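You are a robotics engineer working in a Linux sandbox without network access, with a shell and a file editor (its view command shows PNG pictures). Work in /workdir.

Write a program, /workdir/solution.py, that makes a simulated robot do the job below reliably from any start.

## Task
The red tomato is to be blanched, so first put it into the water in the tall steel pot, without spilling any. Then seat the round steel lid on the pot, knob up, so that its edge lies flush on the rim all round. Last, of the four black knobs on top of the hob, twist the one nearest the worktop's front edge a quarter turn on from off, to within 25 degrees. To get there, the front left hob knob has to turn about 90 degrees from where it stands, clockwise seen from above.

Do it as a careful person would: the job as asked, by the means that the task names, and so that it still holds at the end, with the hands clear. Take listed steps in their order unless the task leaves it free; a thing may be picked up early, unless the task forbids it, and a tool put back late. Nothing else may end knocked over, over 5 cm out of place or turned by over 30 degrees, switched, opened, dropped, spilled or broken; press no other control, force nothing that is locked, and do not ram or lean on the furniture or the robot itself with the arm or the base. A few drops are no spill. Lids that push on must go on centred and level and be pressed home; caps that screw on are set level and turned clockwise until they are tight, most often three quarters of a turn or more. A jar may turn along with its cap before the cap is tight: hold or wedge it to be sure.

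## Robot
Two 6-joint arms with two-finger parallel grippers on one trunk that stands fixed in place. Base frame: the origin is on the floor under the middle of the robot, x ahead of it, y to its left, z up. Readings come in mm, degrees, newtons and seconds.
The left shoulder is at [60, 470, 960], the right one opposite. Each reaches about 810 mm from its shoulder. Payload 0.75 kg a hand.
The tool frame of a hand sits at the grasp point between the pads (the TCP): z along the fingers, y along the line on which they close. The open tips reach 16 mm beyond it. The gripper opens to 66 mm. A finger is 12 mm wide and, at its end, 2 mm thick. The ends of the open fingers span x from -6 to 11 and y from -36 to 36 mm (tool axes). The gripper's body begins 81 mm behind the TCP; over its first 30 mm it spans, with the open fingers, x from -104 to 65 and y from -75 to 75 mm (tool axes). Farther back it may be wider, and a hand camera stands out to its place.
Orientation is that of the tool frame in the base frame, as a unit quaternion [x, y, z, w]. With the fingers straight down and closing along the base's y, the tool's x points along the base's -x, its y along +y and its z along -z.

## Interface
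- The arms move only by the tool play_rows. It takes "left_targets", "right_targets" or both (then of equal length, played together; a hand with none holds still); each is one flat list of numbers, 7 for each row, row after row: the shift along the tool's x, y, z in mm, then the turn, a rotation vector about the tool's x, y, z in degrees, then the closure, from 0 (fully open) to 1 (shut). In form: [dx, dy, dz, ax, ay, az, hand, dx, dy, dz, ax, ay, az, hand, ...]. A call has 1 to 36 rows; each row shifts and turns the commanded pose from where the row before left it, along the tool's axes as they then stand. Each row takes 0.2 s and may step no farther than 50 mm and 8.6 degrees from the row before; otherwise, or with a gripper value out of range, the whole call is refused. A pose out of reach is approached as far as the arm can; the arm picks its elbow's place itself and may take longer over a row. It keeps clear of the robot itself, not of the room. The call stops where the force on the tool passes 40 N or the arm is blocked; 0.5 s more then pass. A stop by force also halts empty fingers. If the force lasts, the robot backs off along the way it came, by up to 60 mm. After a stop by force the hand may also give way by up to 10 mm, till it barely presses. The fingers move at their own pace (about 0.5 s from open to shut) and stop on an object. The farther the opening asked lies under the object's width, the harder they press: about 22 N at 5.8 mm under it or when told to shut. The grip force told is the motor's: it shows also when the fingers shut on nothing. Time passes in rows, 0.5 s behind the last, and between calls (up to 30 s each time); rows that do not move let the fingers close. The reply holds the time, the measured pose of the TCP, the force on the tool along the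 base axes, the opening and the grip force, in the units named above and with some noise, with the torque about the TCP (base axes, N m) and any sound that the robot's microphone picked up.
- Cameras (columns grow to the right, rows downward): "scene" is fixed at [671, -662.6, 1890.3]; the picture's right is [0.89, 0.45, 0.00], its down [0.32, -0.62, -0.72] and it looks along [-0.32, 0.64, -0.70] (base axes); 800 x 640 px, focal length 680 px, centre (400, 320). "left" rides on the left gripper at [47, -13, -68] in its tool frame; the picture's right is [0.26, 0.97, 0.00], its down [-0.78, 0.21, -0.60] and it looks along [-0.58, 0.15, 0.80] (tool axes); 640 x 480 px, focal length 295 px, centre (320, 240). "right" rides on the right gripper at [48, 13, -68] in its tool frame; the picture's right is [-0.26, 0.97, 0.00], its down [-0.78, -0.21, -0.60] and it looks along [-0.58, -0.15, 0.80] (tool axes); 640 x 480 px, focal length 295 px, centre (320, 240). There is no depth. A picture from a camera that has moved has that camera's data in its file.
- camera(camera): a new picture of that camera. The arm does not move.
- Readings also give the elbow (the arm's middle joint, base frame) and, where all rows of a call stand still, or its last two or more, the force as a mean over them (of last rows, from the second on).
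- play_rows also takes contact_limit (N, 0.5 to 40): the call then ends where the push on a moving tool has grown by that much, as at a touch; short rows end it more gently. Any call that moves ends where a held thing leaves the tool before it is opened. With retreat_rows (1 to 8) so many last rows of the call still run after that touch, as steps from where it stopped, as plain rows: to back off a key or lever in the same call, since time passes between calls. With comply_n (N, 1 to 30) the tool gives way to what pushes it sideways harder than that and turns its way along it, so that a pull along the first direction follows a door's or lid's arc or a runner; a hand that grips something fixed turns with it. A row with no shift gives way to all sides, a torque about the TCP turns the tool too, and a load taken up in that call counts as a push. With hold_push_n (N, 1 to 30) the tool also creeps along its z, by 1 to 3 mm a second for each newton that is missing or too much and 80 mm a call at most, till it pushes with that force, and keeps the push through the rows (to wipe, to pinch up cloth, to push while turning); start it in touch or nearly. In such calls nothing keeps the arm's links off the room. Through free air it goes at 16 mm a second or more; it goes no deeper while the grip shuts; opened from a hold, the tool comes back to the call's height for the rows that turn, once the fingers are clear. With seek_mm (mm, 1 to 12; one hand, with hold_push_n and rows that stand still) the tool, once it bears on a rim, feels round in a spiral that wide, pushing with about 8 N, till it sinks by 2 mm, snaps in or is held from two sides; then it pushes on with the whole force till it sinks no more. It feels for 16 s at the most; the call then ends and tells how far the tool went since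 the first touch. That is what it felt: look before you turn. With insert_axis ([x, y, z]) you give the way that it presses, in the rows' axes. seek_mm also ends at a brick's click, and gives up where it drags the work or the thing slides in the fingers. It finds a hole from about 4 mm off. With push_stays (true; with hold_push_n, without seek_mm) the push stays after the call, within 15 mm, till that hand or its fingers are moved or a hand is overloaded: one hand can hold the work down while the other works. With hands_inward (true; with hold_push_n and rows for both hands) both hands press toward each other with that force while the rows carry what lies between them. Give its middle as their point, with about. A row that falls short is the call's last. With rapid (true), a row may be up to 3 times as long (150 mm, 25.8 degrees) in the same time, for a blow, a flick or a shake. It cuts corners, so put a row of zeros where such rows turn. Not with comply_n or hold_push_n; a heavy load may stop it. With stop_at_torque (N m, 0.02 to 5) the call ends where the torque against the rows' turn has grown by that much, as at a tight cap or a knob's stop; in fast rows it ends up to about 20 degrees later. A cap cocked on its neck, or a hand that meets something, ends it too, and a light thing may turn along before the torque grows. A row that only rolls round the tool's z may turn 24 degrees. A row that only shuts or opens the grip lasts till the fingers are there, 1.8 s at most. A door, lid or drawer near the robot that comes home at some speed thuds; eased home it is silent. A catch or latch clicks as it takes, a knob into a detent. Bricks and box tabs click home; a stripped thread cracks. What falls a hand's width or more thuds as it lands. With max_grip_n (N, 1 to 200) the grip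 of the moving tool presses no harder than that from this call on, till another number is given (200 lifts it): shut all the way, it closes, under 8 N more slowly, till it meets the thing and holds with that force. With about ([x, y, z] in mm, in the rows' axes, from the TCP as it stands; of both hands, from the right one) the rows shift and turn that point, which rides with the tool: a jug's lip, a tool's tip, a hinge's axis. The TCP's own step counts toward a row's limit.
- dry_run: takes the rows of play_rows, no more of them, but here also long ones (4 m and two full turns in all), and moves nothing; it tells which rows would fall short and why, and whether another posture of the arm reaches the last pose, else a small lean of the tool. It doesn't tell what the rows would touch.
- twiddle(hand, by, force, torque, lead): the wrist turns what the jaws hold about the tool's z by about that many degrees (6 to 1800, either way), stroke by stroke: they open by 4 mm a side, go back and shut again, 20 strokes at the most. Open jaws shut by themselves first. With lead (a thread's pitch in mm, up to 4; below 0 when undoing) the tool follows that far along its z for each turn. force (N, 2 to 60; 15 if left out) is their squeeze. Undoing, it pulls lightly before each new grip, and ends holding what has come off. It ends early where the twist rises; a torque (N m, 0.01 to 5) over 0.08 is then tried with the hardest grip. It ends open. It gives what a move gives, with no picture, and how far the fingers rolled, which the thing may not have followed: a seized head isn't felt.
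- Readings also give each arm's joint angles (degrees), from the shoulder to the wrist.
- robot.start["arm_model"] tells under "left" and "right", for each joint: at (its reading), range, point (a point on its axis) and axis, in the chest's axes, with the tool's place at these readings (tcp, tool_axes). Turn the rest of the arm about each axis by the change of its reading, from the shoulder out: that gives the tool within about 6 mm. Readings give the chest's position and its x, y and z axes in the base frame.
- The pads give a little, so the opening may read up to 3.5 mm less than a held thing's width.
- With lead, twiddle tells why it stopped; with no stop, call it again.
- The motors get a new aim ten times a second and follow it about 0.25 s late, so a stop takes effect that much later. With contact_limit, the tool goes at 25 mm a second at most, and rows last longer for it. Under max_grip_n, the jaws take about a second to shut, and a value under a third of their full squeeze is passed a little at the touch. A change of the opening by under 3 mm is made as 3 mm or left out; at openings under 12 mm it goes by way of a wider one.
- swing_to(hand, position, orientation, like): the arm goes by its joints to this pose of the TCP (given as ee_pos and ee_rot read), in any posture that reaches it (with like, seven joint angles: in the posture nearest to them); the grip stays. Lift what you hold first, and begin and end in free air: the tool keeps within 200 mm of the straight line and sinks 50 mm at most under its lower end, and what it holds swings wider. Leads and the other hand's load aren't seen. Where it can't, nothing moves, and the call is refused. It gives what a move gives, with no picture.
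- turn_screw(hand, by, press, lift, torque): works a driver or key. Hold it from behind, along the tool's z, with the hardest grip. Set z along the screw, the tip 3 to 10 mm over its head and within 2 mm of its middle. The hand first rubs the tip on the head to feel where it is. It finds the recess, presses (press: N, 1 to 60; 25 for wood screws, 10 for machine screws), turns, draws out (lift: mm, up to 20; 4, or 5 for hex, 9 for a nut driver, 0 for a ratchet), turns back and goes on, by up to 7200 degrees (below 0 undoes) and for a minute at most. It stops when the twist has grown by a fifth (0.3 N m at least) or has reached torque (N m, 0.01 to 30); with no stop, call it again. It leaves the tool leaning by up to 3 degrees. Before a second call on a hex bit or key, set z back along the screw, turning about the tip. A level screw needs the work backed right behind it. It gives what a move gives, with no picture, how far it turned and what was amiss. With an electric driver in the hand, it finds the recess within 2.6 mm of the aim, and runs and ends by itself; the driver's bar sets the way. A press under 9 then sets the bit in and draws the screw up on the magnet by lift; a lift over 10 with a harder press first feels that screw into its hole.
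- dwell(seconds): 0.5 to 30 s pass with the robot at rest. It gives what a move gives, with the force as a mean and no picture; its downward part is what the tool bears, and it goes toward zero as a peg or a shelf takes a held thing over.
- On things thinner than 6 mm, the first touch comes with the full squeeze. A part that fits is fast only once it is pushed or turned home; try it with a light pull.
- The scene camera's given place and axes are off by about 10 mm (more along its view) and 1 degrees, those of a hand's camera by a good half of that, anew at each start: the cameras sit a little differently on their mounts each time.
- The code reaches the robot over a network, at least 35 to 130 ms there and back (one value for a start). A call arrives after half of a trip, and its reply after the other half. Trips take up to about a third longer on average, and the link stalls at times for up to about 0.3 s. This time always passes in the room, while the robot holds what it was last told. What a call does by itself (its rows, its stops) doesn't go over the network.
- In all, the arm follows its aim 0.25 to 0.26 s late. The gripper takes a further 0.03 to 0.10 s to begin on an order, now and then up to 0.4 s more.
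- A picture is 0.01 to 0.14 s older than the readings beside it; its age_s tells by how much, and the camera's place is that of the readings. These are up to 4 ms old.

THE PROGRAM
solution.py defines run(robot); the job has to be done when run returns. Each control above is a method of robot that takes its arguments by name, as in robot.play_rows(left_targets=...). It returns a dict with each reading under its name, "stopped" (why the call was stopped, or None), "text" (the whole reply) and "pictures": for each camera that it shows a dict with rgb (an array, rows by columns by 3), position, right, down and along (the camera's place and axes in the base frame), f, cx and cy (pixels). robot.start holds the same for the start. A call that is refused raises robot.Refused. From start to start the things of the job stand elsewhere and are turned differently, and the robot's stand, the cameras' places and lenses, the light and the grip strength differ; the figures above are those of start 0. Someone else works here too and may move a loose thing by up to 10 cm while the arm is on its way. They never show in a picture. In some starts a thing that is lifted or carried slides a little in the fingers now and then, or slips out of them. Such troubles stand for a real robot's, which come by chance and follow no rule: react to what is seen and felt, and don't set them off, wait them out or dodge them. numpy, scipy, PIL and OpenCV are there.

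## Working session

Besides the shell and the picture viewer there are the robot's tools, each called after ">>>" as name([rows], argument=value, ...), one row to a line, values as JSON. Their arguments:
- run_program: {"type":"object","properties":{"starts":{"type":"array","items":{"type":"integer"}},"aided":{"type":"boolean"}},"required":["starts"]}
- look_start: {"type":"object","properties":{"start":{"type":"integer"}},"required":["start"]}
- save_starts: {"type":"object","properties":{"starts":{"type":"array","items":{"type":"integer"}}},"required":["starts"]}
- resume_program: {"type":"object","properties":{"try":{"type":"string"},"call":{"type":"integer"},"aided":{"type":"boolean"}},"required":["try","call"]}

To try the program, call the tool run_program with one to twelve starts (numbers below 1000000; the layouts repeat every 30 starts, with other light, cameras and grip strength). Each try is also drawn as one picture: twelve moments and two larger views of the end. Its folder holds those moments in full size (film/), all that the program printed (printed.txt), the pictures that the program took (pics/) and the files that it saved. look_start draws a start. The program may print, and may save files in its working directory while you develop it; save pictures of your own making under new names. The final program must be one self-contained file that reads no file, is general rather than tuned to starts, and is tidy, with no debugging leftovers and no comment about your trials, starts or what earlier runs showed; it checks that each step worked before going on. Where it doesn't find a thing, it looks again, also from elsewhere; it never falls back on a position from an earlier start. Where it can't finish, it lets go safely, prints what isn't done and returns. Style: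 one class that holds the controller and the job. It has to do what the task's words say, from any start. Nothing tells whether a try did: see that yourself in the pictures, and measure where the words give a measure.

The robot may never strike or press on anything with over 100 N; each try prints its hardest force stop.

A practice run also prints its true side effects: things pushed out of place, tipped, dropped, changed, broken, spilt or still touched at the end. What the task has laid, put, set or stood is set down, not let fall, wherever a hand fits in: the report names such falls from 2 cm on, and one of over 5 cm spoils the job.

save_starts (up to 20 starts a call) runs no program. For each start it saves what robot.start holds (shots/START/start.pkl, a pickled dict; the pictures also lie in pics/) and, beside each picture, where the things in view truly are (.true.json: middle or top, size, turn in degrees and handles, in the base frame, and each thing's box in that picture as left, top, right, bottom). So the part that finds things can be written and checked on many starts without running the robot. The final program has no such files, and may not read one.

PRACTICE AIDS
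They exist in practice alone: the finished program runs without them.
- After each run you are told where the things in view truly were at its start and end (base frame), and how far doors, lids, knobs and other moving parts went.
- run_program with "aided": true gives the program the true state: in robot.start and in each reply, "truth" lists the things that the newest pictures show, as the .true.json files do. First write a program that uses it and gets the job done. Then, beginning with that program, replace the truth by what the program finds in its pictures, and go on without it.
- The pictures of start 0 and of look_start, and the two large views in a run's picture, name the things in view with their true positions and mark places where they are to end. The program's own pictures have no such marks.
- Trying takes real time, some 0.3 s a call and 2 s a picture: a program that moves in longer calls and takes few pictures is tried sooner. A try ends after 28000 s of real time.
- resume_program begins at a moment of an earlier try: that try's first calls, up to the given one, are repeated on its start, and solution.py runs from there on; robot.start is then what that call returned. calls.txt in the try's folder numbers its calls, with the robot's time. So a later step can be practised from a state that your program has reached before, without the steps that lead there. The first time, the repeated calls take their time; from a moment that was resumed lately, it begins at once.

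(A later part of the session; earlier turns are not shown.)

```bash
cd /workdir; mkdir -p dev; cat > dev/tab.py <<'E'
import json,pickle,numpy as np
for s in range(40):
    t=json.load(open(f'shots/{s}/pics/000_scene.true.json'))['things']
    d=pickle.load(open(f'shots/{s}/start.pkl','rb'))
    p=d['pictures']['scene']
    print(s,'cam',p['position'],p['along'],p['f'],'L',d['left_ee_pos'],'R',d['right_ee_pos'],d['chest position'])
    for x in t:
        print('    ',x['name'],x['centre'],x.get('size'),x.get('yaw'),x.get('tilt'),x.get('foot_top_z'),x.get('handles',''),x.get('now',''),x.get('shut_open',''))
E
python3 dev/tab.py | head -260
```

```text
0 cam [ 671.  -662.6 1890.3] [-0.324   0.6389 -0.6978] 680.1 L [300.8, 469.7, 1158.5] R [300.5, -469.7, 1158.5] [-0.1, 0.0, 960.0]
     tomato [294.0, 161.0, 955.0] [62.0, 62.0, 50.0] -91.0 6 [926.0, 984.0]   
     stock pot [461.0, 353.0, 1032.0] [308.0, 243.0, 191.0] 175.0 0 [936.0, 1127.0] [[312.0, 366.0, 1097.0], [610.0, 340.0, 1097.0]]  
     stock pot lid [411.0, 726.0, 960.0] [245.0, 245.0, 60.0] 107.0 0 [930.0, 990.0] [[411.0, 726.0, 984.0]]  
     front left hob knob [375.0, -18.0, 945.0] None None None None [[375.0, -18.0, 948.0]] 0.0 [0.0, 165.0]
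     dial [500.0, -200.0, 978.0] None None None None  0.0 [0.0, 355.0]
     kitchen timer [500.0, -200.0, 947.0] [62.0, 62.0, 34.0] -90.0 0 [930.0, 964.0]   
     oven glove [239.0, 225.0, 767.0] [194.0, 46.0, 236.0] -90.0 4 [648.0, 887.0]   
1 cam [-568.9  546.8 2252.3] [ 0.6461 -0.2216 -0.7304] 754.4 L [300.3, 469.9, 1157.9] R [300.5, -470.1, 1158.3] [-0.1, -0.1, 959.9]
     tomato [344.0, 211.0, 955.0] [62.0, 62.0, 50.0] -91.0 6 [926.0, 984.0]   
     stock pot [580.0, 417.0, 1032.0] [308.0, 243.0, 191.0] -173.0 0 [936.0, 1127.0] [[431.0, 399.0, 1097.0], [729.0, 435.0, 1097.0]]  
     stock pot lid [499.0, 743.0, 960.0] [245.0, 245.0, 60.0] -171.0 0 [930.0, 990.0] [[499.0, 743.0, 984.0]]  
     front left hob knob [425.0, 32.0, 945.0] None None None None [[425.0, 32.0, 948.0]] 0.0 [0.0, 165.0]
     oven function dial [310.0, 447.0, 836.0] None None None None [[307.0, 447.0, 836.0]] 0.0 [0.0, 180.0]
     oven glove [289.0, 275.0, 767.0] [194.0, 46.0, 236.0] -90.0 4 [648.0, 887.0]   
     dial [550.0, -150.0, 978.0] None None None None  0.0 [0.0, 355.0]
2 cam [ 196.3 -883.7 2162.8] [ 0.1395  0.6849 -0.7151] 879.2 L [300.4, 470.2, 1157.8] R [300.5, -469.4, 1158.6] [0.0, -0.1, 960.0]
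     tomato [394.0, -39.0, 955.0] [62.0, 62.0, 50.0] -91.0 6 [926.0, 984.0]   
     stock pot [494.0, 161.0, 1032.0] [308.0, 243.0, 191.0] -89.0 0 [936.0, 1127.0] [[497.0, 11.0, 1097.0], [491.0, 311.0, 1097.0]]  
     stock pot lid [513.0, 516.0, 960.0] [245.0, 245.0, 60.0] 89.0 0 [930.0, 990.0] [[513.0, 516.0, 984.0]]  
     front left hob knob [475.0, -218.0, 945.0] None None None None [[475.0, -218.0, 948.0]] 0.0 [0.0, 165.0]
     dial [600.0, -400.0, 978.0] None None None None  0.0 [0.0, 355.0]
     kitchen timer [600.0, -400.0, 947.0] [62.0, 62.0, 34.0] -90.0 0 [930.0, 964.0]   
     back left hob knob [537.0, -218.0, 945.0] None None None None [[537.0, -218.0, 948.0]] 0.0 [0.0, 165.0]
     oven function dial [360.0, 197.0, 836.0] None None None None [[357.0, 197.0, 836.0]] 0.0 [0.0, 180.0]
     lower microwave power dial [630.0, 730.0, 1110.0] None None None None [[627.0, 728.0, 1110.0]] 180.0 [0.0, 180.0]
     lower microwave timer dial [630.0, 730.0, 1028.0] None None None None [[627.0, 728.0, 1028.0]] 0.0 [0.0, 300.0]
     back right hob knob [599.0, -218.0, 945.0] None None None None [[599.0, -218.0, 948.0]] 0.0 [0.0, 165.0]
     upper microwave timer dial [615.0, 759.0, 1280.0] None None None None [[613.0, 757.0, 1280.0]] 0.0 [0.0, 300.0]
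3 cam [ 184.9 -632.7 1934.9] [ 0.1755  0.65   -0.7394] 757.6 L [300.7, 470.0, 1158.1] R [300.6, -470.4, 1158.6] [-0.1, -0.1, 960.2]
     tomato [294.0, -39.0, 955.0] [62.0, 62.0, 50.0] -91.0 6 [926.0, 984.0]   
     stock pot [524.0, 176.0, 1032.0] [308.0, 243.0, 191.0] 24.0 0 [936.0, 1127.0] [[661.0, 236.0, 1097.0], [387.0, 116.0, 1097.0]]  
     stock pot lid [368.0, 498.0, 960.0] [245.0, 245.0, 60.0] -2.0 0 [930.0, 990.0] [[368.0, 498.0, 984.0]]  
     front left hob knob [375.0, -218.0, 945.0] None None None None [[375.0, -218.0, 948.0]] 0.0 [0.0, 165.0]
     dial [500.0, -400.0, 978.0] None None None None  0.0 [0.0, 355.0]
     kitchen timer [500.0, -400.0, 947.0] [62.0, 62.0, 34.0] -90.0 0 [930.0, 964.0]   
     lower microwave power dial [530.0, 730.0, 1110.0] None None None None [[527.0, 728.0, 1110.0]] 180.0 [0.0, 180.0]
     back left hob knob [437.0, -218.0, 945.0] None None None None [[437.0, -218.0, 948.0]] 0.0 [0.0, 165.0]
     lower microwave timer dial [530.0, 730.0, 1028.0] None None None None [[527.0, 728.0, 1028.0]] 0.0 [0.0, 300.0]
     back right hob knob [499.0, -218.0, 945.0] None None None None [[499.0, -218.0, 948.0]] 0.0 [0.0, 165.0]
     front right hob knob [561.0, -218.0, 945.0] None None None None [[561.0, -218.0, 948.0]] 0.0 [0.0, 165.0]
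     oven function dial [260.0, 197.0, 836.0] None None None None [[257.0, 197.0, 836.0]] 0.0 [0.0, 180.0]
4 cam [ 432.6 -698.9 1882.8] [-2.000e-04  7.114e-01 -7.028e-01] 788.2 L [300.7, 470.7, 1157.7] R [300.6, -470.0, 1158.3] [-0.0, -0.0, 959.9]
     tomato [394.0, -39.0, 955.0] [62.0, 62.0, 50.0] -91.0 6 [926.0, 984.0]   
     stock pot [605.0, 121.0, 1032.0] [308.0, 243.0, 191.0] -98.0 0 [936.0, 1127.0] [[584.0, -27.0, 1097.0], [626.0, 269.0, 1097.0]]  
     stock pot lid [537.0, 500.0, 960.0] [245.0, 245.0, 60.0] -103.0 0 [930.0, 990.0] [[537.0, 500.0, 984.0]]  
     front left hob knob [475.0, -218.0, 945.0] None None None None [[475.0, -218.0, 948.0]] 0.0 [0.0, 165.0]
     dial [600.0, -400.0, 978.0] None None None None  0.0 [0.0, 355.0]
     kitchen timer [600.0, -400.0, 947.0] [62.0, 62.0, 34.0] -90.0 0 [930.0, 964.0]   
     back left hob knob [537.0, -218.0, 945.0] None None None None [[537.0, -218.0, 948.0]] 0.0 [0.0, 165.0]
     lower microwave power dial [630.0, 730.0, 1110.0] None None None None [[627.0, 728.0, 1110.0]] 180.0 [0.0, 180.0]
     oven function dial [360.0, 197.0, 836.0] None None None None [[357.0, 197.0, 836.0]] 0.0 [0.0, 180.0]
     lower microwave timer dial [630.0, 730.0, 1028.0] None None None None [[627.0, 728.0, 1028.0]] 0.0 [0.0, 300.0]
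     upper microwave timer dial [615.0, 759.0, 1280.0] None None None None [[613.0, 757.0, 1280.0]] 0.0 [0.0, 300.0]
     back right hob knob [599.0, -218.0, 945.0] None None None None [[599.0, -218.0, 948.0]] 0.0 [0.0, 165.0]
5 cam [ 673.   724.  2010.9] [-0.3288 -0.4736 -0.8171] 755.5 L [300.3, 469.6, 1158.2] R [300.3, -470.1, 1158.3] [-0.1, -0.3, 960.2]
     tomato [294.0, -39.0, 955.0] [62.0, 62.0, 50.0] -91.0 6 [926.0, 984.0]   
     stock pot [512.0, 185.0, 1032.0] [308.0, 243.0, 191.0] -84.0 0 [936.0, 1127.0] [[528.0, 36.0, 1097.0], [496.0, 334.0, 1097.0]]  
     stock pot lid [357.0, 533.0, 960.0] [245.0, 245.0, 60.0] 164.0 0 [930.0, 990.0] [[357.0, 533.0, 984.0]]  
     front left hob knob [375.0, -218.0, 945.0] None None None None [[375.0, -218.0, 948.0]] 0.0 [0.0, 165.0]
     dial [500.0, -400.0, 978.0] None None None None  0.0 [0.0, 355.0]
     kitchen timer [500.0, -400.0, 947.0] [62.0, 62.0, 34.0] -90.0 0 [930.0, 964.0]   
     back left hob knob [437.0, -218.0, 945.0] None None None None [[437.0, -218.0, 948.0]] 0.0 [0.0, 165.0]
     back right hob knob [499.0, -218.0, 945.0] None None None None [[499.0, -218.0, 948.0]] 0.0 [0.0, 165.0]
     front right hob knob [561.0, -218.0, 945.0] None None None None [[561.0, -218.0, 948.0]] 0.0 [0.0, 165.0]
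6 cam [ 231.3 -563.1 1996.4] [ 0.0668  0.6015 -0.796 ] 724.8 L [300.3, 469.5, 1158.3] R [300.4, -470.0, 1158.5] [-0.0, 0.1, 960.0]
     tomato [294.0, -39.0, 955.0] [62.0, 62.0, 50.0] -91.0 6 [926.0, 984.0]   
     stock pot [422.0, 208.0, 1032.0] [308.0, 243.0, 191.0] -176.0 0 [936.0, 1127.0] [[272.0, 196.0, 1097.0], [572.0, 220.0, 1097.0]]  
     stock pot lid [422.0, 513.0, 960.0] [245.0, 245.0, 60.0] -174.0 0 [930.0, 990.0] [[422.0, 513.0, 984.0]]  
     front left hob knob [375.0, -218.0, 945.0] None None None None [[375.0, -218.0, 948.0]] 0.0 [0.0, 165.0]
     dial [500.0, -400.0, 978.0] None None None None  0.0 [0.0, 355.0]
     kitchen timer [500.0, -400.0, 947.0] [62.0, 62.0, 34.0] -90.0 0 [930.0, 964.0]   
     lower microwave power dial [530.0, 730.0, 1110.0] None None None None [[527.0, 728.0, 1110.0]] 180.0 [0.0, 180.0]
     back left hob knob [437.0, -218.0, 945.0] None None None None [[437.0, -218.0, 948.0]] 0.0 [0.0, 165.0]
     lower microwave timer dial [530.0, 730.0, 1028.0] None None None None [[527.0, 728.0, 1028.0]] 0.0 [0.0, 300.0]
     back right hob knob [499.0, -218.0, 945.0] None None None None [[499.0, -218.0, 948.0]] 0.0 [0.0, 165.0]
     front right hob knob [561.0, -218.0, 945.0] None None None None [[561.0, -218.0, 948.0]] 0.0 [0.0, 165.0]
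7 cam [-626.4  852.8 1896.8] [ 0.6716 -0.4921 -0.554 ] 879.2 L [300.2, 469.7, 1158.0] R [300.4, -469.8, 1158.4] [0.1, 0.0, 960.0]
     tomato [294.0, -39.0, 955.0] [62.0, 62.0, 50.0] -91.0 6 [926.0, 984.0]   
     stock pot [469.0, 200.0, 1032.0] [308.0, 243.0, 191.0] -180.0 0 [936.0, 1127.0] [[319.0, 199.0, 1097.0], [619.0, 201.0, 1097.0]]  
     stock pot lid [379.0, 555.0, 960.0] [245.0, 245.0, 60.0] -92.0 0 [930.0, 990.0] [[379.0, 555.0, 984.0]]  
     front left hob knob [375.0, -218.0, 945.0] None None None None [[375.0, -218.0, 948.0]] 0.0 [0.0, 165.0]
     dial [500.0, -400.0, 978.0] None None None None  0.0 [0.0, 355.0]
     kitchen timer [500.0, -400.0, 947.0] [62.0, 62.0, 34.0] -90.0 0 [930.0, 964.0]   
     lower microwave power dial [530.0, 730.0, 1110.0] None None None None [[527.0, 728.0, 1110.0]] 180.0 [0.0, 180.0]
     back left hob knob [437.0, -218.0, 945.0] None None None None [[437.0, -218.0, 948.0]] 0.0 [0.0, 165.0]
     lower microwave timer dial [530.0, 730.0, 1028.0] None None None None [[527.0, 728.0, 1028.0]] 0.0 [0.0, 300.0]
     back right hob knob [499.0, -218.0, 945.0] None None None None [[499.0, -218.0, 948.0]] 0.0 [0.0, 165.0]
     front right hob knob [561.0, -218.0, 945.0] None None None None [[561.0, -218.0, 948.0]] 0.0 [0.0, 165.0]
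     oven function dial [260.0, 197.0, 836.0] None None None None [[257.0, 197.0, 836.0]] 0.0 [0.0, 180.0]
8 cam [ 671.2 -656.6 1904.2] [-0.237   0.6177 -0.7498] 745.1 L [300.4, 469.7, 1158.2] R [300.8, -469.9, 1158.6] [0.0, -0.1, 959.9]
     tomato [494.0, -39.0, 955.0] [62.0, 62.0, 50.0] -91.0 6 [926.0, 984.0]   
     stock pot [623.0, 137.0, 1032.0] [308.0, 243.0, 191.0] 169.0 0 [936.0, 1127.0] [[475.0, 165.0, 1097.0], [770.0, 109.0, 1097.0]]  
     stock pot lid [570.0, 480.0, 960.0] [245.0, 245.0, 60.0] -90.0 0 [930.0, 990.0] [[570.0, 480.0, 984.0]]  
     front left hob knob [575.0, -218.0, 945.0] None None None None [[575.0, -218.0, 948.0]] 0.0 [0.0, 165.0]
     dial [700.0, -400.0, 978.0] None None None None  0.0 [0.0, 355.0]
9 cam [ 260.3  870.7 1883.8] [ 0.0582 -0.6087 -0.7913] 583.2 L [300.5, 469.9, 1158.2] R [300.2, -470.0, 1158.6] [0.0, -0.2, 960.0]
     tomato [294.0, -39.0, 955.0] [62.0, 62.0, 50.0] -91.0 6 [926.0, 984.0]   
     stock pot [468.0, 184.0, 1032.0] [308.0, 243.0, 191.0] -16.0 0 [936.0, 1127.0] [[612.0, 143.0, 1097.0], [324.0, 225.0, 1097.0]]  
     stock pot lid [409.0, 514.0, 960.0] [245.0, 245.0, 60.0] 173.0 0 [930.0, 990.0] [[409.0, 514.0, 984.0]]  
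     front left hob knob [375.0, -218.0, 945.0] None None None None [[375.0, -218.0, 948.0]] 0.0 [0.0, 165.0]
     dial [500.0, -400.0, 978.0] None None None None  0.0 [0.0, 355.0]
     kitchen timer [500.0, -400.0, 947.0] [62.0, 62.0, 34.0] -90.0 0 [930.0, 964.0]   
     lower microwave power dial [530.0, 730.0, 1110.0] None None None None [[527.0, 728.0, 1110.0]] 180.0 [0.0, 180.0]
     back left hob knob [437.0, -218.0, 945.0] None None None None [[437.0, -218.0, 948.0]] 0.0 [0.0, 165.0]
     lower microwave timer dial [530.0, 730.0, 1028.0] None None None None [[527.0, 728.0, 1028.0]] 0.0 [0.0, 300.0]
     upper microwave timer dial [515.0, 759.0, 1280.0] None None None None [[513.0, 757.0, 1280.0]] 0.0 [0.0, 300.0]
     back right hob knob [499.0, -218.0, 945.0] None None None None [[499.0, -218.0, 948.0]] 0.0 [0.0, 165.0]
     upper microwave power dial [515.0, 759.0, 1362.0] None None None None [[513.0, 757.0, 1362.0]] 180.0 [0.0, 180.0]
     front right hob knob [561.0, -218.0, 945.0] None None None None [[561.0, -218.0, 948.0]] 0.0 [0.0, 165.0]
10 cam [ 241.4 -639.2 1952.2] [ 0.0977  0.6607 -0.7443] 766.3 L [300.3, 470.4, 1158.0] R [300.1, -469.9, 1158.3] [0.1, -0.0, 960.1]
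     tomato [294.0, -39.0, 955.0] [62.0, 62.0, 50.0] -91.0 6 [926.0, 984.0]   
     stock pot [488.0, 188.0, 1032.0] [308.0, 243.0, 191.0] 17.0 0 [936.0, 1127.0] [[631.0, 233.0, 1097.0], [345.0, 143.0, 1097.0]]  
     stock pot lid [375.0, 535.0, 960.0] [245.0, 245.0, 60.0] -98.0 0 [930.0, 990.0] [[375.0, 535.0, 984.0]]  
     front left hob knob [375.0, -218.0, 945.0] None None None None [[375.0, -218.0, 948.0]] 0.0 [0.0, 165.0]
     dial [500.0, -400.0, 978.0] None None None None  0.0 [0.0, 355.0]
     kitchen timer [500.0, -400.0, 947.0] [62.0, 62.0, 34.0] -90.0 0 [930.0, 964.0]   
     lower microwave power dial [530.0, 730.0, 1110.0] None None None None [[527.0, 728.0, 1110.0]] 180.0 [0.0, 180.0]
     back left hob knob [437.0, -218.0, 945.0] None None None None [[437.0, -218.0, 948.0]] 0.0 [0.0, 165.0]
     lower microwave timer dial [530.0, 730.0, 1028.0] None None None None [[527.0, 728.0, 1028.0]] 0.0 [0.0, 300.0]
     upper microwave timer dial [515.0, 759.0, 1280.0] None None None None [[513.0, 757.0, 1280.0]] 0.0 [0.0, 300.0]
     back right hob knob [499.0, -218.0, 945.0] None None None None [[499.0, -218.0, 948.0]] 0.0 [0.0, 165.0]
     front right hob knob [561.0, -218.0, 945.0] None None None None [[561.0, -218.0, 948.0]] 0.0 [0.0, 165.0]
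11 cam [ 316.7  729.4 2020.1] [ 0.0041 -0.489  -0.8723] 554.7 L [300.2, 469.9, 1158.3] R [300.7, -469.6, 1158.7] [-0.1, 0.1, 959.8]
     tomato [294.0, -39.0, 955.0] [62.0, 62.0, 50.0] -91.0 6 [926.0, 984.0]   
     stock pot [424.0, 145.0, 1032.0] [308.0, 243.0, 191.0] 13.0 0 [936.0, 1127.0] [[570.0, 179.0, 1097.0], [278.0, 112.0, 1097.0]]  
     stock pot lid [393.0, 519.0, 960.0] [245.0, 245.0, 60.0] 5.0 0 [930.0, 990.0] [[393.0, 519.0, 984.0]]  
     front left hob knob [375.0, -218.0, 945.0] None None None None [[375.0, -218.0, 948.0]] 0.0 [0.0, 165.0]
     dial [500.0, -400.0, 978.0] None None None None  0.0 [0.0, 355.0]
     kitchen timer [500.0, -400.0, 947.0] [62.0, 62.0, 34.0] -90.0 0 [930.0, 964.0]   
     lower microwave power dial [530.0, 730.0, 1110.0] None None None None [[527.0, 728.0, 1110.0]] 180.0 [0.0, 180.0]
     back left hob knob [437.0, -218.0, 945.0] None None None None [[437.0, -218.0, 948.0]] 0.0 [0.0, 165.0]
     lower microwave timer dial [530.0, 730.0, 1028.0] None None None None [[527.0, 728.0, 1028.0]] 0.0 [0.0, 300.0]
     upper microwave timer dial [515.0, 759.0, 1280.0] None None None None [[513.0, 757.0, 1280.0]] 0.0 [0.0, 300.0]
     back right hob knob [499.0, -218.0, 945.0] None None None None [[499.0, -218.0, 948.0]] 0.0 [0.0, 165.0]
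     upper microwave power dial [515.0, 759.0, 1362.0] None None None None [[513.0, 757.0, 1362.0]] 180.0 [0.0, 180.0]
     front right hob knob [561.0, -218.0, 945.0] None None None None [[561.0, -218.0, 948.0]] 0.0 [0.0, 165.0]
12 cam [ 117.5 -653.3 1854.8] [ 0.2662  0.6268 -0.7323] 580.1 L [300.4, 470.3, 1158.3] R [300.2, -470.0, 1158.3] [-0.0, 0.1, 959.9]
     tomato [394.0, -39.0, 955.0] [62.0, 62.0, 50.0] -91.0 6 [926.0, 984.0]   
     stock pot [546.0, 183.0, 1032.0] [308.0, 243.0, 191.0] 6.0 0 [936.0, 1127.0] [[695.0, 199.0, 1097.0], [397.0, 167.0, 1097.0]]  
     stock pot lid [518.0, 523.0, 960.0] [245.0, 245.0, 60.0] -178.0 0 [930.0, 990.0] [[518.0, 523.0, 984.0]]  
     front left hob knob [475.0, -218.0, 945.0] None None None None [[475.0, -218.0, 948.0]] 0.0 [0.0, 165.0]
     dial [600.0, -400.0, 978.0] None None None None  0.0 [0.0, 355.0]
     kitchen timer [600.0, -400.0, 947.0] [62.0, 62.0, 34.0] -90.0 0 [930.0, 964.0]   
     back left hob knob [537.0, -218.0, 945.0] None None None None [[537.0, -218.0, 948.0]] 0.0 [0.0, 165.0]
     lower microwave power dial [630.0, 730.0, 1110.0] None None None None [[627.0, 728.0, 1110.0]] 180.0 [0.0, 180.0]
     oven function dial [360.0, 197.0, 836.0] None None None None [[357.0, 197.0, 836.0]] 0.0 [0.0, 180.0]
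     lower microwave timer dial [630.0, 730.0, 1028.0] None None None None [[627.0, 728.0, 1028.0]] 0.0 [0.0, 300.0]
     upper microwave timer dial [615.0, 759.0, 1280.0] None None None None [[613.0, 757.0, 1280.0]] 0.0 [0.0, 300.0]
     back right hob knob [599.0, -218.0, 945.0] None None None None [[599.0, -218.0, 948.0]] 0.0 [0.0, 165.0]
13 cam [ 291.2 -659.9 1934.1] [ 0.0264  0.6829 -0.73  ] 754.8 L [300.5, 470.2, 1157.9] R [300.6, -469.6, 1158.2] [-0.1, -0.2, 959.9]
     tomato [294.0, -39.0, 955.0] [62.0, 62.0, 50.0] -91.0 6 [926.0, 984.0]   
     stock pot [437.0, 177.0, 1032.0] [308.0, 243.0, 191.0] 20.0 0 [936.0, 1127.0] [[578.0, 228.0, 1097.0], [296.0, 126.0, 1097.0]]  
     stock pot lid [350.0, 560.0, 960.0] [245.0, 245.0, 60.0] 1.0 0 [930.0, 990.0] [[350.0, 560.0, 984.0]]  
     front left hob knob [375.0, -218.0, 945.0] None None None None [[375.0, -218.0, 948.0]] 0.0 [0.0, 165.0]
     dial [500.0, -400.0, 978.0] None None None None  0.0 [0.0, 355.0]
     kitchen timer [500.0, -400.0, 947.0] [62.0, 62.0, 34.0] -90.0 0 [930.0, 964.0]   
     lower microwave power dial [530.0, 730.0, 1110.0] None None None None [[527.0, 728.0, 1110.0]] 180.0 [0.0, 180.0]
     back left hob knob [437.0, -218.0, 945.0] None None None None [[437.0, -218.0, 948.0]] 0.0 [0.0, 165.0]
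     lower microwave timer dial [530.0, 730.0, 1028.0] None None None None [[527.0, 728.0, 1028.0]] 0.0 [0.0, 300.0]
     upper microwave timer dial [515.0, 759.0, 1280.0] None None None None [[513.0, 757.0, 1280.0]] 0.0 [0.0, 300.0]
     back right hob knob [499.0, -218.0, 945.0] None None None None [[499.0, -218.0, 948.0]] 0.0 [0.0, 165.0]
     front right hob knob [561.0, -218.0, 945.0] None None None None [[561.0, -218.0, 948.0]] 0.0 [0.0, 165.0]
14 cam [-406.3  754.8 2123.4] [ 0.5505 -0.4266 -0.7176] 879.2 L [300.6, 470.1, 1158.0] R [300.6, -470.0, 1158.2] [-0.1, 0.0, 959.9]
     tomato [394.0, -39.0, 955.0] [62.0, 62.0, 50.0] -91.0 6 [926.0, 984.0]   
     stock pot [510.0, 212.0, 1032.0] [308.0, 243.0, 191.0] 179.0 0 [936.0, 1127.0] [[360.0, 214.0, 1097.0], [660.0, 210.0, 1097.0]]  
     stock pot lid [542.0, 525.0, 960.0] [245.0, 245.0, 60.0] -69.0 0 [930.0, 990.0] [[542.0, 525.0, 984.0]]  
     front left hob knob [475.0, -218.0, 945.0] None None None None [[475.0, -218.0, 948.0]] 0.0 [0.0, 165.0]
     dial [600.0, -400.0, 978.0] None None None None  0.0 [0.0, 355.0]
     kitchen timer [600.0, -400.0, 947.0] [62.0, 62.0, 34.0] -90.0 0 [930.0, 964.0]   
     back left hob knob [537.0, -218.0, 945.0] None None None None [[537.0, -218.0, 948.0]] 0.0 [0.0, 165.0]
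     lower microwave power dial [630.0, 730.0, 1110.0] None None None None [[627.0, 728.0, 1110.0]] 180.0 [0.0, 180.0]
     oven function dial [360.0, 197.0, 836.0] None None None None [[357.0, 197.0, 836.0]] 0.0 [0.0, 180.0]
     lower microwave timer dial [630.0, 730.0, 1028.0] None None None None [[627.0, 728.0, 1028.0]] 0.0 [0.0, 300.0]
     back right hob knob [599.0, -218.0, 945.0] None None None None [[599.0, -218.0, 948.0]] 0.0 [0.0, 165.0]
15 cam [ 819.9 -701.4 1719.8] [-0.4761  0.671  -0.5683] 805.8 L [300.2, 470.0, 1158.3] R [300.9, -469.6, 1158.1] [-0.0, 0.0, 959.9]
     tomato [394.0, -39.0, 955.0] [62.0, 62.0, 50.0] -91.0 6 [926.0, 984.0]   
     stock pot [524.0, 155.0, 1032.0] [308.0, 243.0, 191.0] -176.0 0 [936.0, 1127.0] [[374.0, 146.0, 1097.0], [674.0, 164.0, 1097.0]]  
     stock pot lid [538.0, 449.0, 960.0] [245.0, 245.0, 60.0] 176.0 0 [930.0, 990.0] [[538.0, 449.0, 984.0]]  
     front left hob knob [475.0, -218.0, 945.0] None None None None [[475.0, -218.0, 948.0]] 0.0 [0.0, 165.0]
     dial [600.0, -400.0, 978.0] None None None None  0.0 [0.0, 355.0]
     kitchen timer [600.0, -400.0, 947.0] [62.0, 62.0, 34.0] -90.0 0 [930.0, 964.0]   
     back left hob knob [537.0, -218.0, 945.0] None None None None [[537.0, -218.0, 948.0]] 0.0 [0.0, 165.0]
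     lower microwave power dial [630.0, 730.0, 1110.0] None None None None [[627.0, 728.0, 1110.0]] 180.0 [0.0, 180.0]
     oven function dial [360.0, 197.0, 836.0] None None None None [[357.0, 197.0, 836.0]] 0.0 [0.0, 180.0]
     lower microwave timer dial [630.0, 730.0, 1028.0] None None None None [[627.0, 728.0, 1028.0]] 0.0 [0.0, 300.0]
     upper microwave timer dial [615.0, 759.0, 1280.0] None None None None [[613.0, 757.0, 1280.0]] 0.0 [0.0, 300.0]
     back right hob knob [599.0, -218.0, 945.0] None None None None [[599.0, -218.0, 948.0]] 0.0 [0.0, 165.0]
16 cam [ 824.9  869.2 1827.2] [-0.3593 -0.6213 -0.6964] 752.0 L [300.1, 469.8, 1158.6] R [300.9, -469.6, 1158.1] [-0.2, 0.1, 959.9]
     tomato [394.0, -39.0, 955.0] [62.0, 62.0, 50.0] -91.0 6 [926.0, 984.0]   
     stock pot [594.0, 204.0, 1032.0] [308.0, 243.0, 191.0] 125.0 0 [936.0, 1127.0] [[508.0, 327.0, 1097.0], [680.0, 81.0, 1097.0]]  
     stock pot lid [455.0, 540.0, 960.0] [245.0, 245.0, 60.0] -89.0 0 [930.0, 990.0] [[455.0, 540.0, 984.0]]  
     front left hob knob [475.0, -218.0, 945.0] None None None None [[475.0, -218.0, 948.0]] 0.0 [0.0, 165.0]
     dial [600.0, -400.0, 978.0] None None None None  0.0 [0.0, 355.0]
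     kitchen timer [600.0, -400.0, 947.0] [62.0, 62.0, 34.0] -90.0 0 [930.0, 964.0]   
     back left hob knob [537.0, -218.0, 945.0] None None None None [[537.0, -218.0, 948.0]] 0.0 [0.0, 165.0]
     lower microwave power dial [630.0, 730.0, 1110.0] None None None None [[627.0, 728.0, 1110.0]] 180.0 [0.0, 180.0]
     oven function dial [360.0, 197.0, 836.0] None None None None [[357.0, 197.0, 836.0]] 0.0 [0.0, 180.0]
     lower microwave timer dial [630.0, 730.0, 1028.0] None None None None [[627.0, 728.0, 1028.0]] 0.0 [0.0, 300.0]
     back right hob knob [599.0, -218.0, 945.0] None None None None [[599.0, -218.0, 948.0]] 0.0 [0.0, 165.0]
17 cam [-357.5  639.5 1707.5] [ 0.7089 -0.4471 -0.5455] 694.8 L [300.4, 470.1, 1158.2] R [300.6, -469.7, 1158.2] [-0.1, -0.0, 959.9]
     tomato [394.0, -39.0, 955.0] [62.0, 62.0, 50.0] -91.0 6 [926.0, 984.0]   
     stock pot [493.0, 161.0, 1032.0] [308.0, 243.0, 191.0] -89.0 0 [936.0, 1127.0] [[494.0, 11.0, 1097.0], [492.0, 311.0, 1097.0]]  
     stock pot lid [483.0, 534.0, 960.0] [245.0, 245.0, 60.0] 101.0 0 [930.0, 990.0] [[483.0, 534.0, 984.0]]  
     front left hob knob [475.0, -218.0, 945.0] None None None None [[475.0, -218.0, 948.0]] 0.0 [0.0, 165.0]
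     dial [600.0, -400.0, 978.0] None None None None  0.0 [0.0, 355.0]
     kitchen timer [600.0, -400.0, 947.0] [62.0, 62.0, 34.0] -90.0 0 [930.0, 964.0]   
     back left hob knob [537.0, -218.0, 945.0] None None None None [[537.0, -218.0, 948.0]] 0.0 [0.0, 165.0]
     lower microwave power dial [630.0, 730.0, 1110.0] None None None None [[627.0, 728.0, 1110.0]] 180.0 [0.0, 180.0]
     oven function dial [360.0, 197.0, 836.0] None None None None [[357.0, 197.0, 836.0]] 0.0 [0.0, 180.0]
     lower microwave timer dial [630.0, 730.0, 1028.0] None None None None [[627.0, 728.0, 1028.0]] 0.0 [0.0, 300.0]
     back right hob knob [599.0, -218.0, 945.0] None None None None [[599.0, -218.0, 948.0]] 0.0 [0.0, 165.0]
18 cam [ 272.5 -526.3 2047.9] [ 0.0258  0.5659 -0.8241] 712.0 L [300.5, 470.6, 1158.0] R [300.4, -469.7, 1158.6] [0.0, -0.1, 960.0]
     tomato [294.0, -39.0, 955.0] [62.0, 62.0, 50.0] -91.0 6 [926.0, 984.0]   
     stock pot [421.0, 189.0, 1032.0] [308.0, 243.0, 191.0] 4.0 0 [936.0, 1127.0] [[571.0, 199.0, 1097.0], [271.0, 179.0, 1097.0]]  
     stock pot lid [361.0, 539.0, 960.0] [245.0, 245.0, 60.0] 79.0 0 [930.0, 990.0] [[361.0, 539.0, 984.0]]  
     front left hob knob [375.0, -218.0, 945.0] None None None None [[375.0, -218.0, 948.0]] 0.0 [0.0, 165.0]
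     dial [500.0, -400.0, 978.0] None None None None  0.0 [0.0, 355.0]
     kitchen timer [500.0, -400.0, 947.0] [62.0, 62.0, 34.0] -90.0 0 [930.0, 964.0]   
     lower microwave power dial [530.0, 730.0, 1110.0] None None None None [[527.0, 728.0, 1110.0]] 180.0 [0.0, 180.0]
     back left hob knob [437.0, -218.0, 945.0] None None None None [[437.0, -218.0, 948.0]] 0.0 [0.0, 165.0]
     lower microwave timer dial [530.0, 730.0, 1028.0] None None None None [[527.0, 728.0, 1028.0]] 0.0 [0.0, 300.0]
     upper microwave timer dial [515.0, 759.0, 1280.0] None None None None [[513.0, 757.0, 1280.0]] 0.0 [0.0, 300.0]
     back right hob knob [499.0, -218.0, 945.0] None None None None [[499.0, -218.0, 948.0]] 0.0 [0.0, 165.0]
     front right hob knob [561.0, -218.0, 945.0] None None None None [[561.0, -218.0, 948.0]] 0.0 [0.0, 165.0]
19 cam [-289.2  762.2 1769.2] [ 0.553  -0.5377 -0.6365] 666.0 L [300.2, 470.1, 1158.2] R [300.6, -470.1, 1158.3] [0.1, -0.0, 959.8]
     tomato [294.0, -39.0, 955.0] [62.0, 62.0, 50.0] -91.0 6 [926.0, 984.0]   
     stock pot [409.0, 124.0, 1032.0] [308.0, 243.0, 191.0] -1.0 0 [936.0, 1127.0] [[559.0, 122.0, 1097.0], [259.0, 126.0, 1097.0]]  
     stock pot lid [410.0, 527.0, 960.0] [245.0, 245.0, 60.0] -23.0 0 [930.0, 990.0] [[410.0, 527.0, 984.0]]  
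     front left hob knob [375.0, -218.0, 945.0] None None None None [[375.0, -218.0, 948.0]] 0.0 [0.0, 165.0]
     dial [500.0, -400.0, 978.0] None None None None  0.0 [0.0, 355.0]
     kitchen timer [500.0, -400.0, 947.0] [62.0, 62.0, 34.0] -90.0 0 [930.0, 964.0]   
     lower microwave power dial [530.0, 730.0, 1110.0] None None None None [[527.0, 728.0, 1110.0]] 180.0 [0.0, 180.0]
     back left hob knob [437.0, -218.0, 945.0] None None None None [[437.0, -218.0, 948.0]] 0.0 [0.0, 165.0]
     lower microwave timer dial [530.0, 730.0, 1028.0] None None None None [[527.0, 728.0, 1028.0]] 0.0 [0.0, 300.0]
     back right hob knob [499.0, -218.0, 945.0] None None None None [[499.0, -218.0, 948.0]] 0.0 [0.0, 165.0]
     front right hob knob [561.0, -218.0, 945.0] None None None None [[561.0, -218.0, 948.0]] 0.0 [0.0, 165.0]
20 cam [ 613.2  795.9 1941.8] [-0.1737 -0.5502 -0.8168] 639.8 L [300.3, 470.1, 1158.3] R [300.3, -470.7, 1158.7] [-0.1, 0.0, 960.1]
     tomato [294.0, -39.0, 955.0] [62.0, 62.0, 50.0] -91.0 6 [926.0, 984.0]   
     stock pot [533.0, 191.0, 1032.0] [308.0, 243.0, 191.0] -172.0 0 [936.0, 1127.0] [[385.0, 169.0, 1097.0], [681.0, 213.0, 1097.0]]  
     stock pot lid [441.0, 514.0, 960.0] [245.0, 245.0, 60.0] -14.0 0 [930.0, 990.0] [[441.0, 514.0, 984.0]]  
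     front left hob knob [375.0, -218.0, 945.0] None None None None [[375.0, -218.0, 948.0]] 0.0 [0.0, 165.0]
     dial [500.0, -400.0, 978.0] None None None None  0.0 [0.0, 355.0]
     kitchen timer [500.0, -400.0, 947.0] [62.0, 62.0, 34.0] -90.0 0 [930.0, 964.0]   
     back left hob knob [437.0, -218.0, 945.0] None None None None [[437.0, -218.0, 948.0]] 0.0 [0.0, 165.0]
     back right hob knob [499.0, -218.0, 945.0] None None None None [[499.0, -218.0, 948.0]] 0.0 [0.0, 165.0]
     front right hob knob [561.0, -218.0, 945.0] None None None None [[561.0, -218.0, 948.0]] 0.0 [0.0, 165.0]
21 cam [ 766.  -677.2 1871.6] [-0.3961  0.6478 -0.6508] 760.8 L [300.1, 469.7, 1158.0] R [300.1, -470.2, 1158.5] [0.2, 0.0, 960.1]
     tomato [294.0, 161.0, 955.0] [62.0, 62.0, 50.0] -91.0 6 [926.0, 984.0]   
     stock pot [507.0, 378.0, 1032.0] [308.0, 243.0, 191.0] -161.0 0 [936.0, 1127.0] [[365.0, 328.0, 1097.0], [649.0, 428.0, 1097.0]]  
     stock pot lid [358.0, 733.0, 960.0] [245.0, 245.0, 60.0] -163.0 0 [930.0, 990.0] [[358.0, 733.0, 984.0]]  
     front left hob knob [375.0, -18.0, 945.0] None None None None [[375.0, -18.0, 948.0]] 0.0 [0.0, 165.0]
     dial [500.0, -200.0, 978.0] None None None None  0.0 [0.0, 355.0]
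     kitchen timer [500.0, -200.0, 947.0] [62.0, 62.0, 34.0] -90.0 0 [930.0, 964.0]   
22 cam [  11.8  720.5 1964.9] [ 0.2858 -0.4671 -0.8368] 695.9 L [300.5, 470.0, 1158.0] R [300.4, -470.3, 1158.5] [-0.1, 0.1, 959.9]
     tomato [294.0, -39.0, 955.0] [62.0, 62.0, 50.0] -91.0 6 [926.0, 984.0]   
     stock pot [467.0, 197.0, 1032.0] [308.0, 243.0, 191.0] -16.0 0 [936.0, 1127.0] [[611.0, 155.0, 1097.0], [323.0, 239.0, 1097.0]]  
     stock pot lid [484.0, 536.0, 960.0] [245.0, 245.0, 60.0] 94.0 0 [930.0, 990.0] [[484.0, 536.0, 984.0]]  
     front left hob knob [375.0, -218.0, 945.0] None None None None [[375.0, -218.0, 948.0]] 0.0 [0.0, 165.0]
     dial [500.0, -400.0, 978.0] None None None None  0.0 [0.0, 355.0]Traceback (most recent call last):
  File "/workdir/dev/tab.py", line 8, in <module>
    print('    ',x['name'],x['centre'],x.get('size'),x.get('yaw'),x.get('tilt'),x.get('foot_top_z'),x.get('handles',''),x.get('now',''),x.get('shut_open',''))
    ~~~~~^^^^^^^^^^^^^^^^^^^^^^^^^^^^^^^^^^^^^^^^^^^^^^^^^^^^^^^^^^^^^^^^^^^^^^^^^^^^^^^^^^^^^^^^^^^^^^^^^^^^^^^^^^^^^^^^^^^^^^^^^^^^^^^^^^^^^^^^^^^^^^^^^^^^^
BrokenPipeError: [Errno 32] Broken pipe
```

```bash
cd /workdir; cat > dev/mont.py <<'E'
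import cv2,numpy as np,sys
for k in range(5):
    ims=[cv2.imread(f'shots/{s}/pics/000_scene.png') for s in range(k*6,k*6+6)]
    ims=[cv2.resize(i,(667,533),interpolation=cv2.INTER_AREA) for i in ims]
    for j,i in enumerate(ims): cv2.putText(i,str(k*6+j),(10,30),0,1,(0,255,0),2)
    cv2.imwrite(f'dev/m{k}.png',np.vstack([np.hstack(ims[:3]),np.hstack(ims[3:])]))
E
python3 dev/mont.py
```

```text
(no output)
```

```bash
cd /workdir; cat > dev/tab.py <<'E'
import json,pickle,numpy as np
for s in range(40):
    t={}
    for c in ('left','right','scene'):
        t.update({x['name']:x for x in json.load(open(f'shots/{s}/pics/000_{c}.true.json'))['things']})
    d=pickle.load(open(f'shots/{s}/start.pkl','rb'))
    p=d['pictures']['scene']
    g=lambda n: [int(v) for v in t[n]['centre'][:2]] if n in t else None
    print(s,'tom',g('tomato'),'pot',g('stock pot'),t['stock pot']['yaw'],'lid',g('stock pot lid'),t['stock pot lid']['yaw'],'knob',g('front left hob knob'),'cam',p['position'].astype(int),p['f'],d['pictures']['left']['f'],d['pictures']['right']['f'])
E
python3 dev/tab.py
```

```text
0 tom [294, 161] pot [461, 353] 175.0 lid [411, 726] 107.0 knob [375, -18] cam [ 671 -662 1890] 680.1 295.2 295.2
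1 tom [344, 211] pot [580, 417] -173.0 lid [499, 743] -171.0 knob [425, 32] cam [-568  546 2252] 754.4 295.2 295.2
2 tom [394, -39] pot [494, 161] -89.0 lid [513, 516] 89.0 knob [475, -218] cam [ 196 -883 2162] 879.2 295.2 295.2
3 tom [294, -39] pot [524, 176] 24.0 lid [368, 498] -2.0 knob [375, -218] cam [ 184 -632 1934] 757.6 295.2 295.2
4 tom [394, -39] pot [605, 121] -98.0 lid [537, 500] -103.0 knob [475, -218] cam [ 432 -698 1882] 788.2 295.2 295.2
5 tom [294, -39] pot [512, 185] -84.0 lid [357, 533] 164.0 knob [375, -218] cam [ 673  724 2010] 755.5 295.2 295.2
6 tom [294, -39] pot [422, 208] -176.0 lid [422, 513] -174.0 knob [375, -218] cam [ 231 -563 1996] 724.8 295.2 295.2
7 tom [294, -39] pot [469, 200] -180.0 lid [379, 555] -92.0 knob [375, -218] cam [-626  852 1896] 879.2 295.2 295.2
8 tom [494, -39] pot [623, 137] 169.0 lid [570, 480] -90.0 knob [575, -218] cam [ 671 -656 1904] 745.1 295.2 295.2
9 tom [294, -39] pot [468, 184] -16.0 lid [409, 514] 173.0 knob [375, -218] cam [ 260  870 1883] 583.2 295.2 295.2
10 tom [294, -39] pot [488, 188] 17.0 lid [375, 535] -98.0 knob [375, -218] cam [ 241 -639 1952] 766.3 295.2 295.2
11 tom [294, -39] pot [424, 145] 13.0 lid [393, 519] 5.0 knob [375, -218] cam [ 316  729 2020] 554.7 295.2 295.2
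12 tom [394, -39] pot [546, 183] 6.0 lid [518, 523] -178.0 knob [475, -218] cam [ 117 -653 1854] 580.1 295.2 295.2
13 tom [294, -39] pot [437, 177] 20.0 lid [350, 560] 1.0 knob [375, -218] cam [ 291 -659 1934] 754.8 295.2 295.2
14 tom [394, -39] pot [510, 212] 179.0 lid [542, 525] -69.0 knob [475, -218] cam [-406  754 2123] 879.2 295.2 295.2
15 tom [394, -39] pot [524, 155] -176.0 lid [538, 449] 176.0 knob [475, -218] cam [ 819 -701 1719] 805.8 295.2 295.2
16 tom [394, -39] pot [594, 204] 125.0 lid [455, 540] -89.0 knob [475, -218] cam [ 824  869 1827] 752.0 295.2 295.2
17 tom [394, -39] pot [493, 161] -89.0 lid [483, 534] 101.0 knob [475, -218] cam [-357  639 1707] 694.8 295.2 295.2
18 tom [294, -39] pot [421, 189] 4.0 lid [361, 539] 79.0 knob [375, -218] cam [ 272 -526 2047] 712.0 295.2 295.2
19 tom [294, -39] pot [409, 124] -1.0 lid [410, 527] -23.0 knob [375, -218] cam [-289  762 1769] 666.0 295.2 295.2
20 tom [294, -39] pot [533, 191] -172.0 lid [441, 514] -14.0 knob [375, -218] cam [ 613  795 1941] 639.8 295.2 295.2
21 tom [294, 161] pot [507, 378] -161.0 lid [358, 733] -163.0 knob [375, -18] cam [ 766 -677 1871] 760.8 295.2 295.2
22 tom [294, -39] pot [467, 197] -16.0 lid [484, 536] 94.0 knob [375, -218] cam [  11  720 1964] 695.9 295.2 295.2
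23 tom [294, -39] pot [414, 163] 176.0 lid [441, 469] -6.0 knob [375, -218] cam [-284  584 1832] 782.4 295.2 295.2
24 tom [294, -39] pot [429, 147] -4.0 lid [508, 449] 70.0 knob [375, -218] cam [-184  780 2223] 879.2 295.2 295.2
25 tom [394, -39] pot [606, 202] 83.0 lid [449, 522] -86.0 knob [475, -218] cam [ 685 1090 2150] 879.2 295.2 295.2
26 tom [294, -39] pot [499, 126] -96.0 lid [417, 513] -125.0 knob [375, -218] cam [-101  812 2335] 857.3 295.2 295.2
27 tom [294, -39] pot [421, 153] -10.0 lid [397, 510] 40.0 knob [375, -218] cam [ 314  763 2029] 549.9 295.2 295.2
28 tom [494, -89] pot [620, 133] 9.0 lid [613, 469] 86.0 knob [575, -268] cam [ 470 -697 1864] 736.9 295.2 295.2
29 tom [494, -39] pot [625, 175] -94.0 lid [570, 480] -90.0 knob [575, -218] cam [ 248  634 2001] 629.8 295.2 295.2
30 tom [294, 161] pot [461, 353] 175.0 lid [411, 726] 107.0 knob [375, -18] cam [-448  493 1964] 600.2 295.2 295.2
31 tom [344, 211] pot [580, 417] -173.0 lid [499, 743] -171.0 knob [425, 32] cam [-240  538 2062] 720.7 295.2 295.2
32 tom [394, -39] pot [494, 161] -89.0 lid [513, 516] 89.0 knob [475, -218] cam [ 200  844 1869] 619.1 295.2 295.2
33 tom [294, -39] pot [524, 176] 24.0 lid [368, 498] -2.0 knob [375, -218] cam [ 507 -760 1805] 665.7 295.2 295.2
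34 tom [394, -39] pot [605, 121] -98.0 lid [537, 500] -103.0 knob [475, -218] cam [ 783  968 2217] 877.1 295.2 295.2
35 tom [294, -39] pot [512, 185] -84.0 lid [357, 533] 164.0 knob [375, -218] cam [ 202 1036 2261] 742.6 295.2 295.2
36 tom [294, -39] pot [422, 208] -176.0 lid [422, 513] -174.0 knob [375, -218] cam [ 437 -683 1876] 758.7 295.2 295.2
37 tom [294, -39] pot [469, 200] -180.0 lid [379, 555] -92.0 knob [375, -218] cam [ 401  775 2015] 559.0 295.2 295.2
38 tom [494, -39] pot [623, 137] 169.0 lid [570, 480] -90.0 knob [575, -218] cam [ 323 -589 1955] 796.9 295.2 295.2
39 tom [294, -39] pot [468, 184] -16.0 lid [409, 514] 173.0 knob [375, -218] cam [ 238  849 1904] 578.3 295.2 295.2
```

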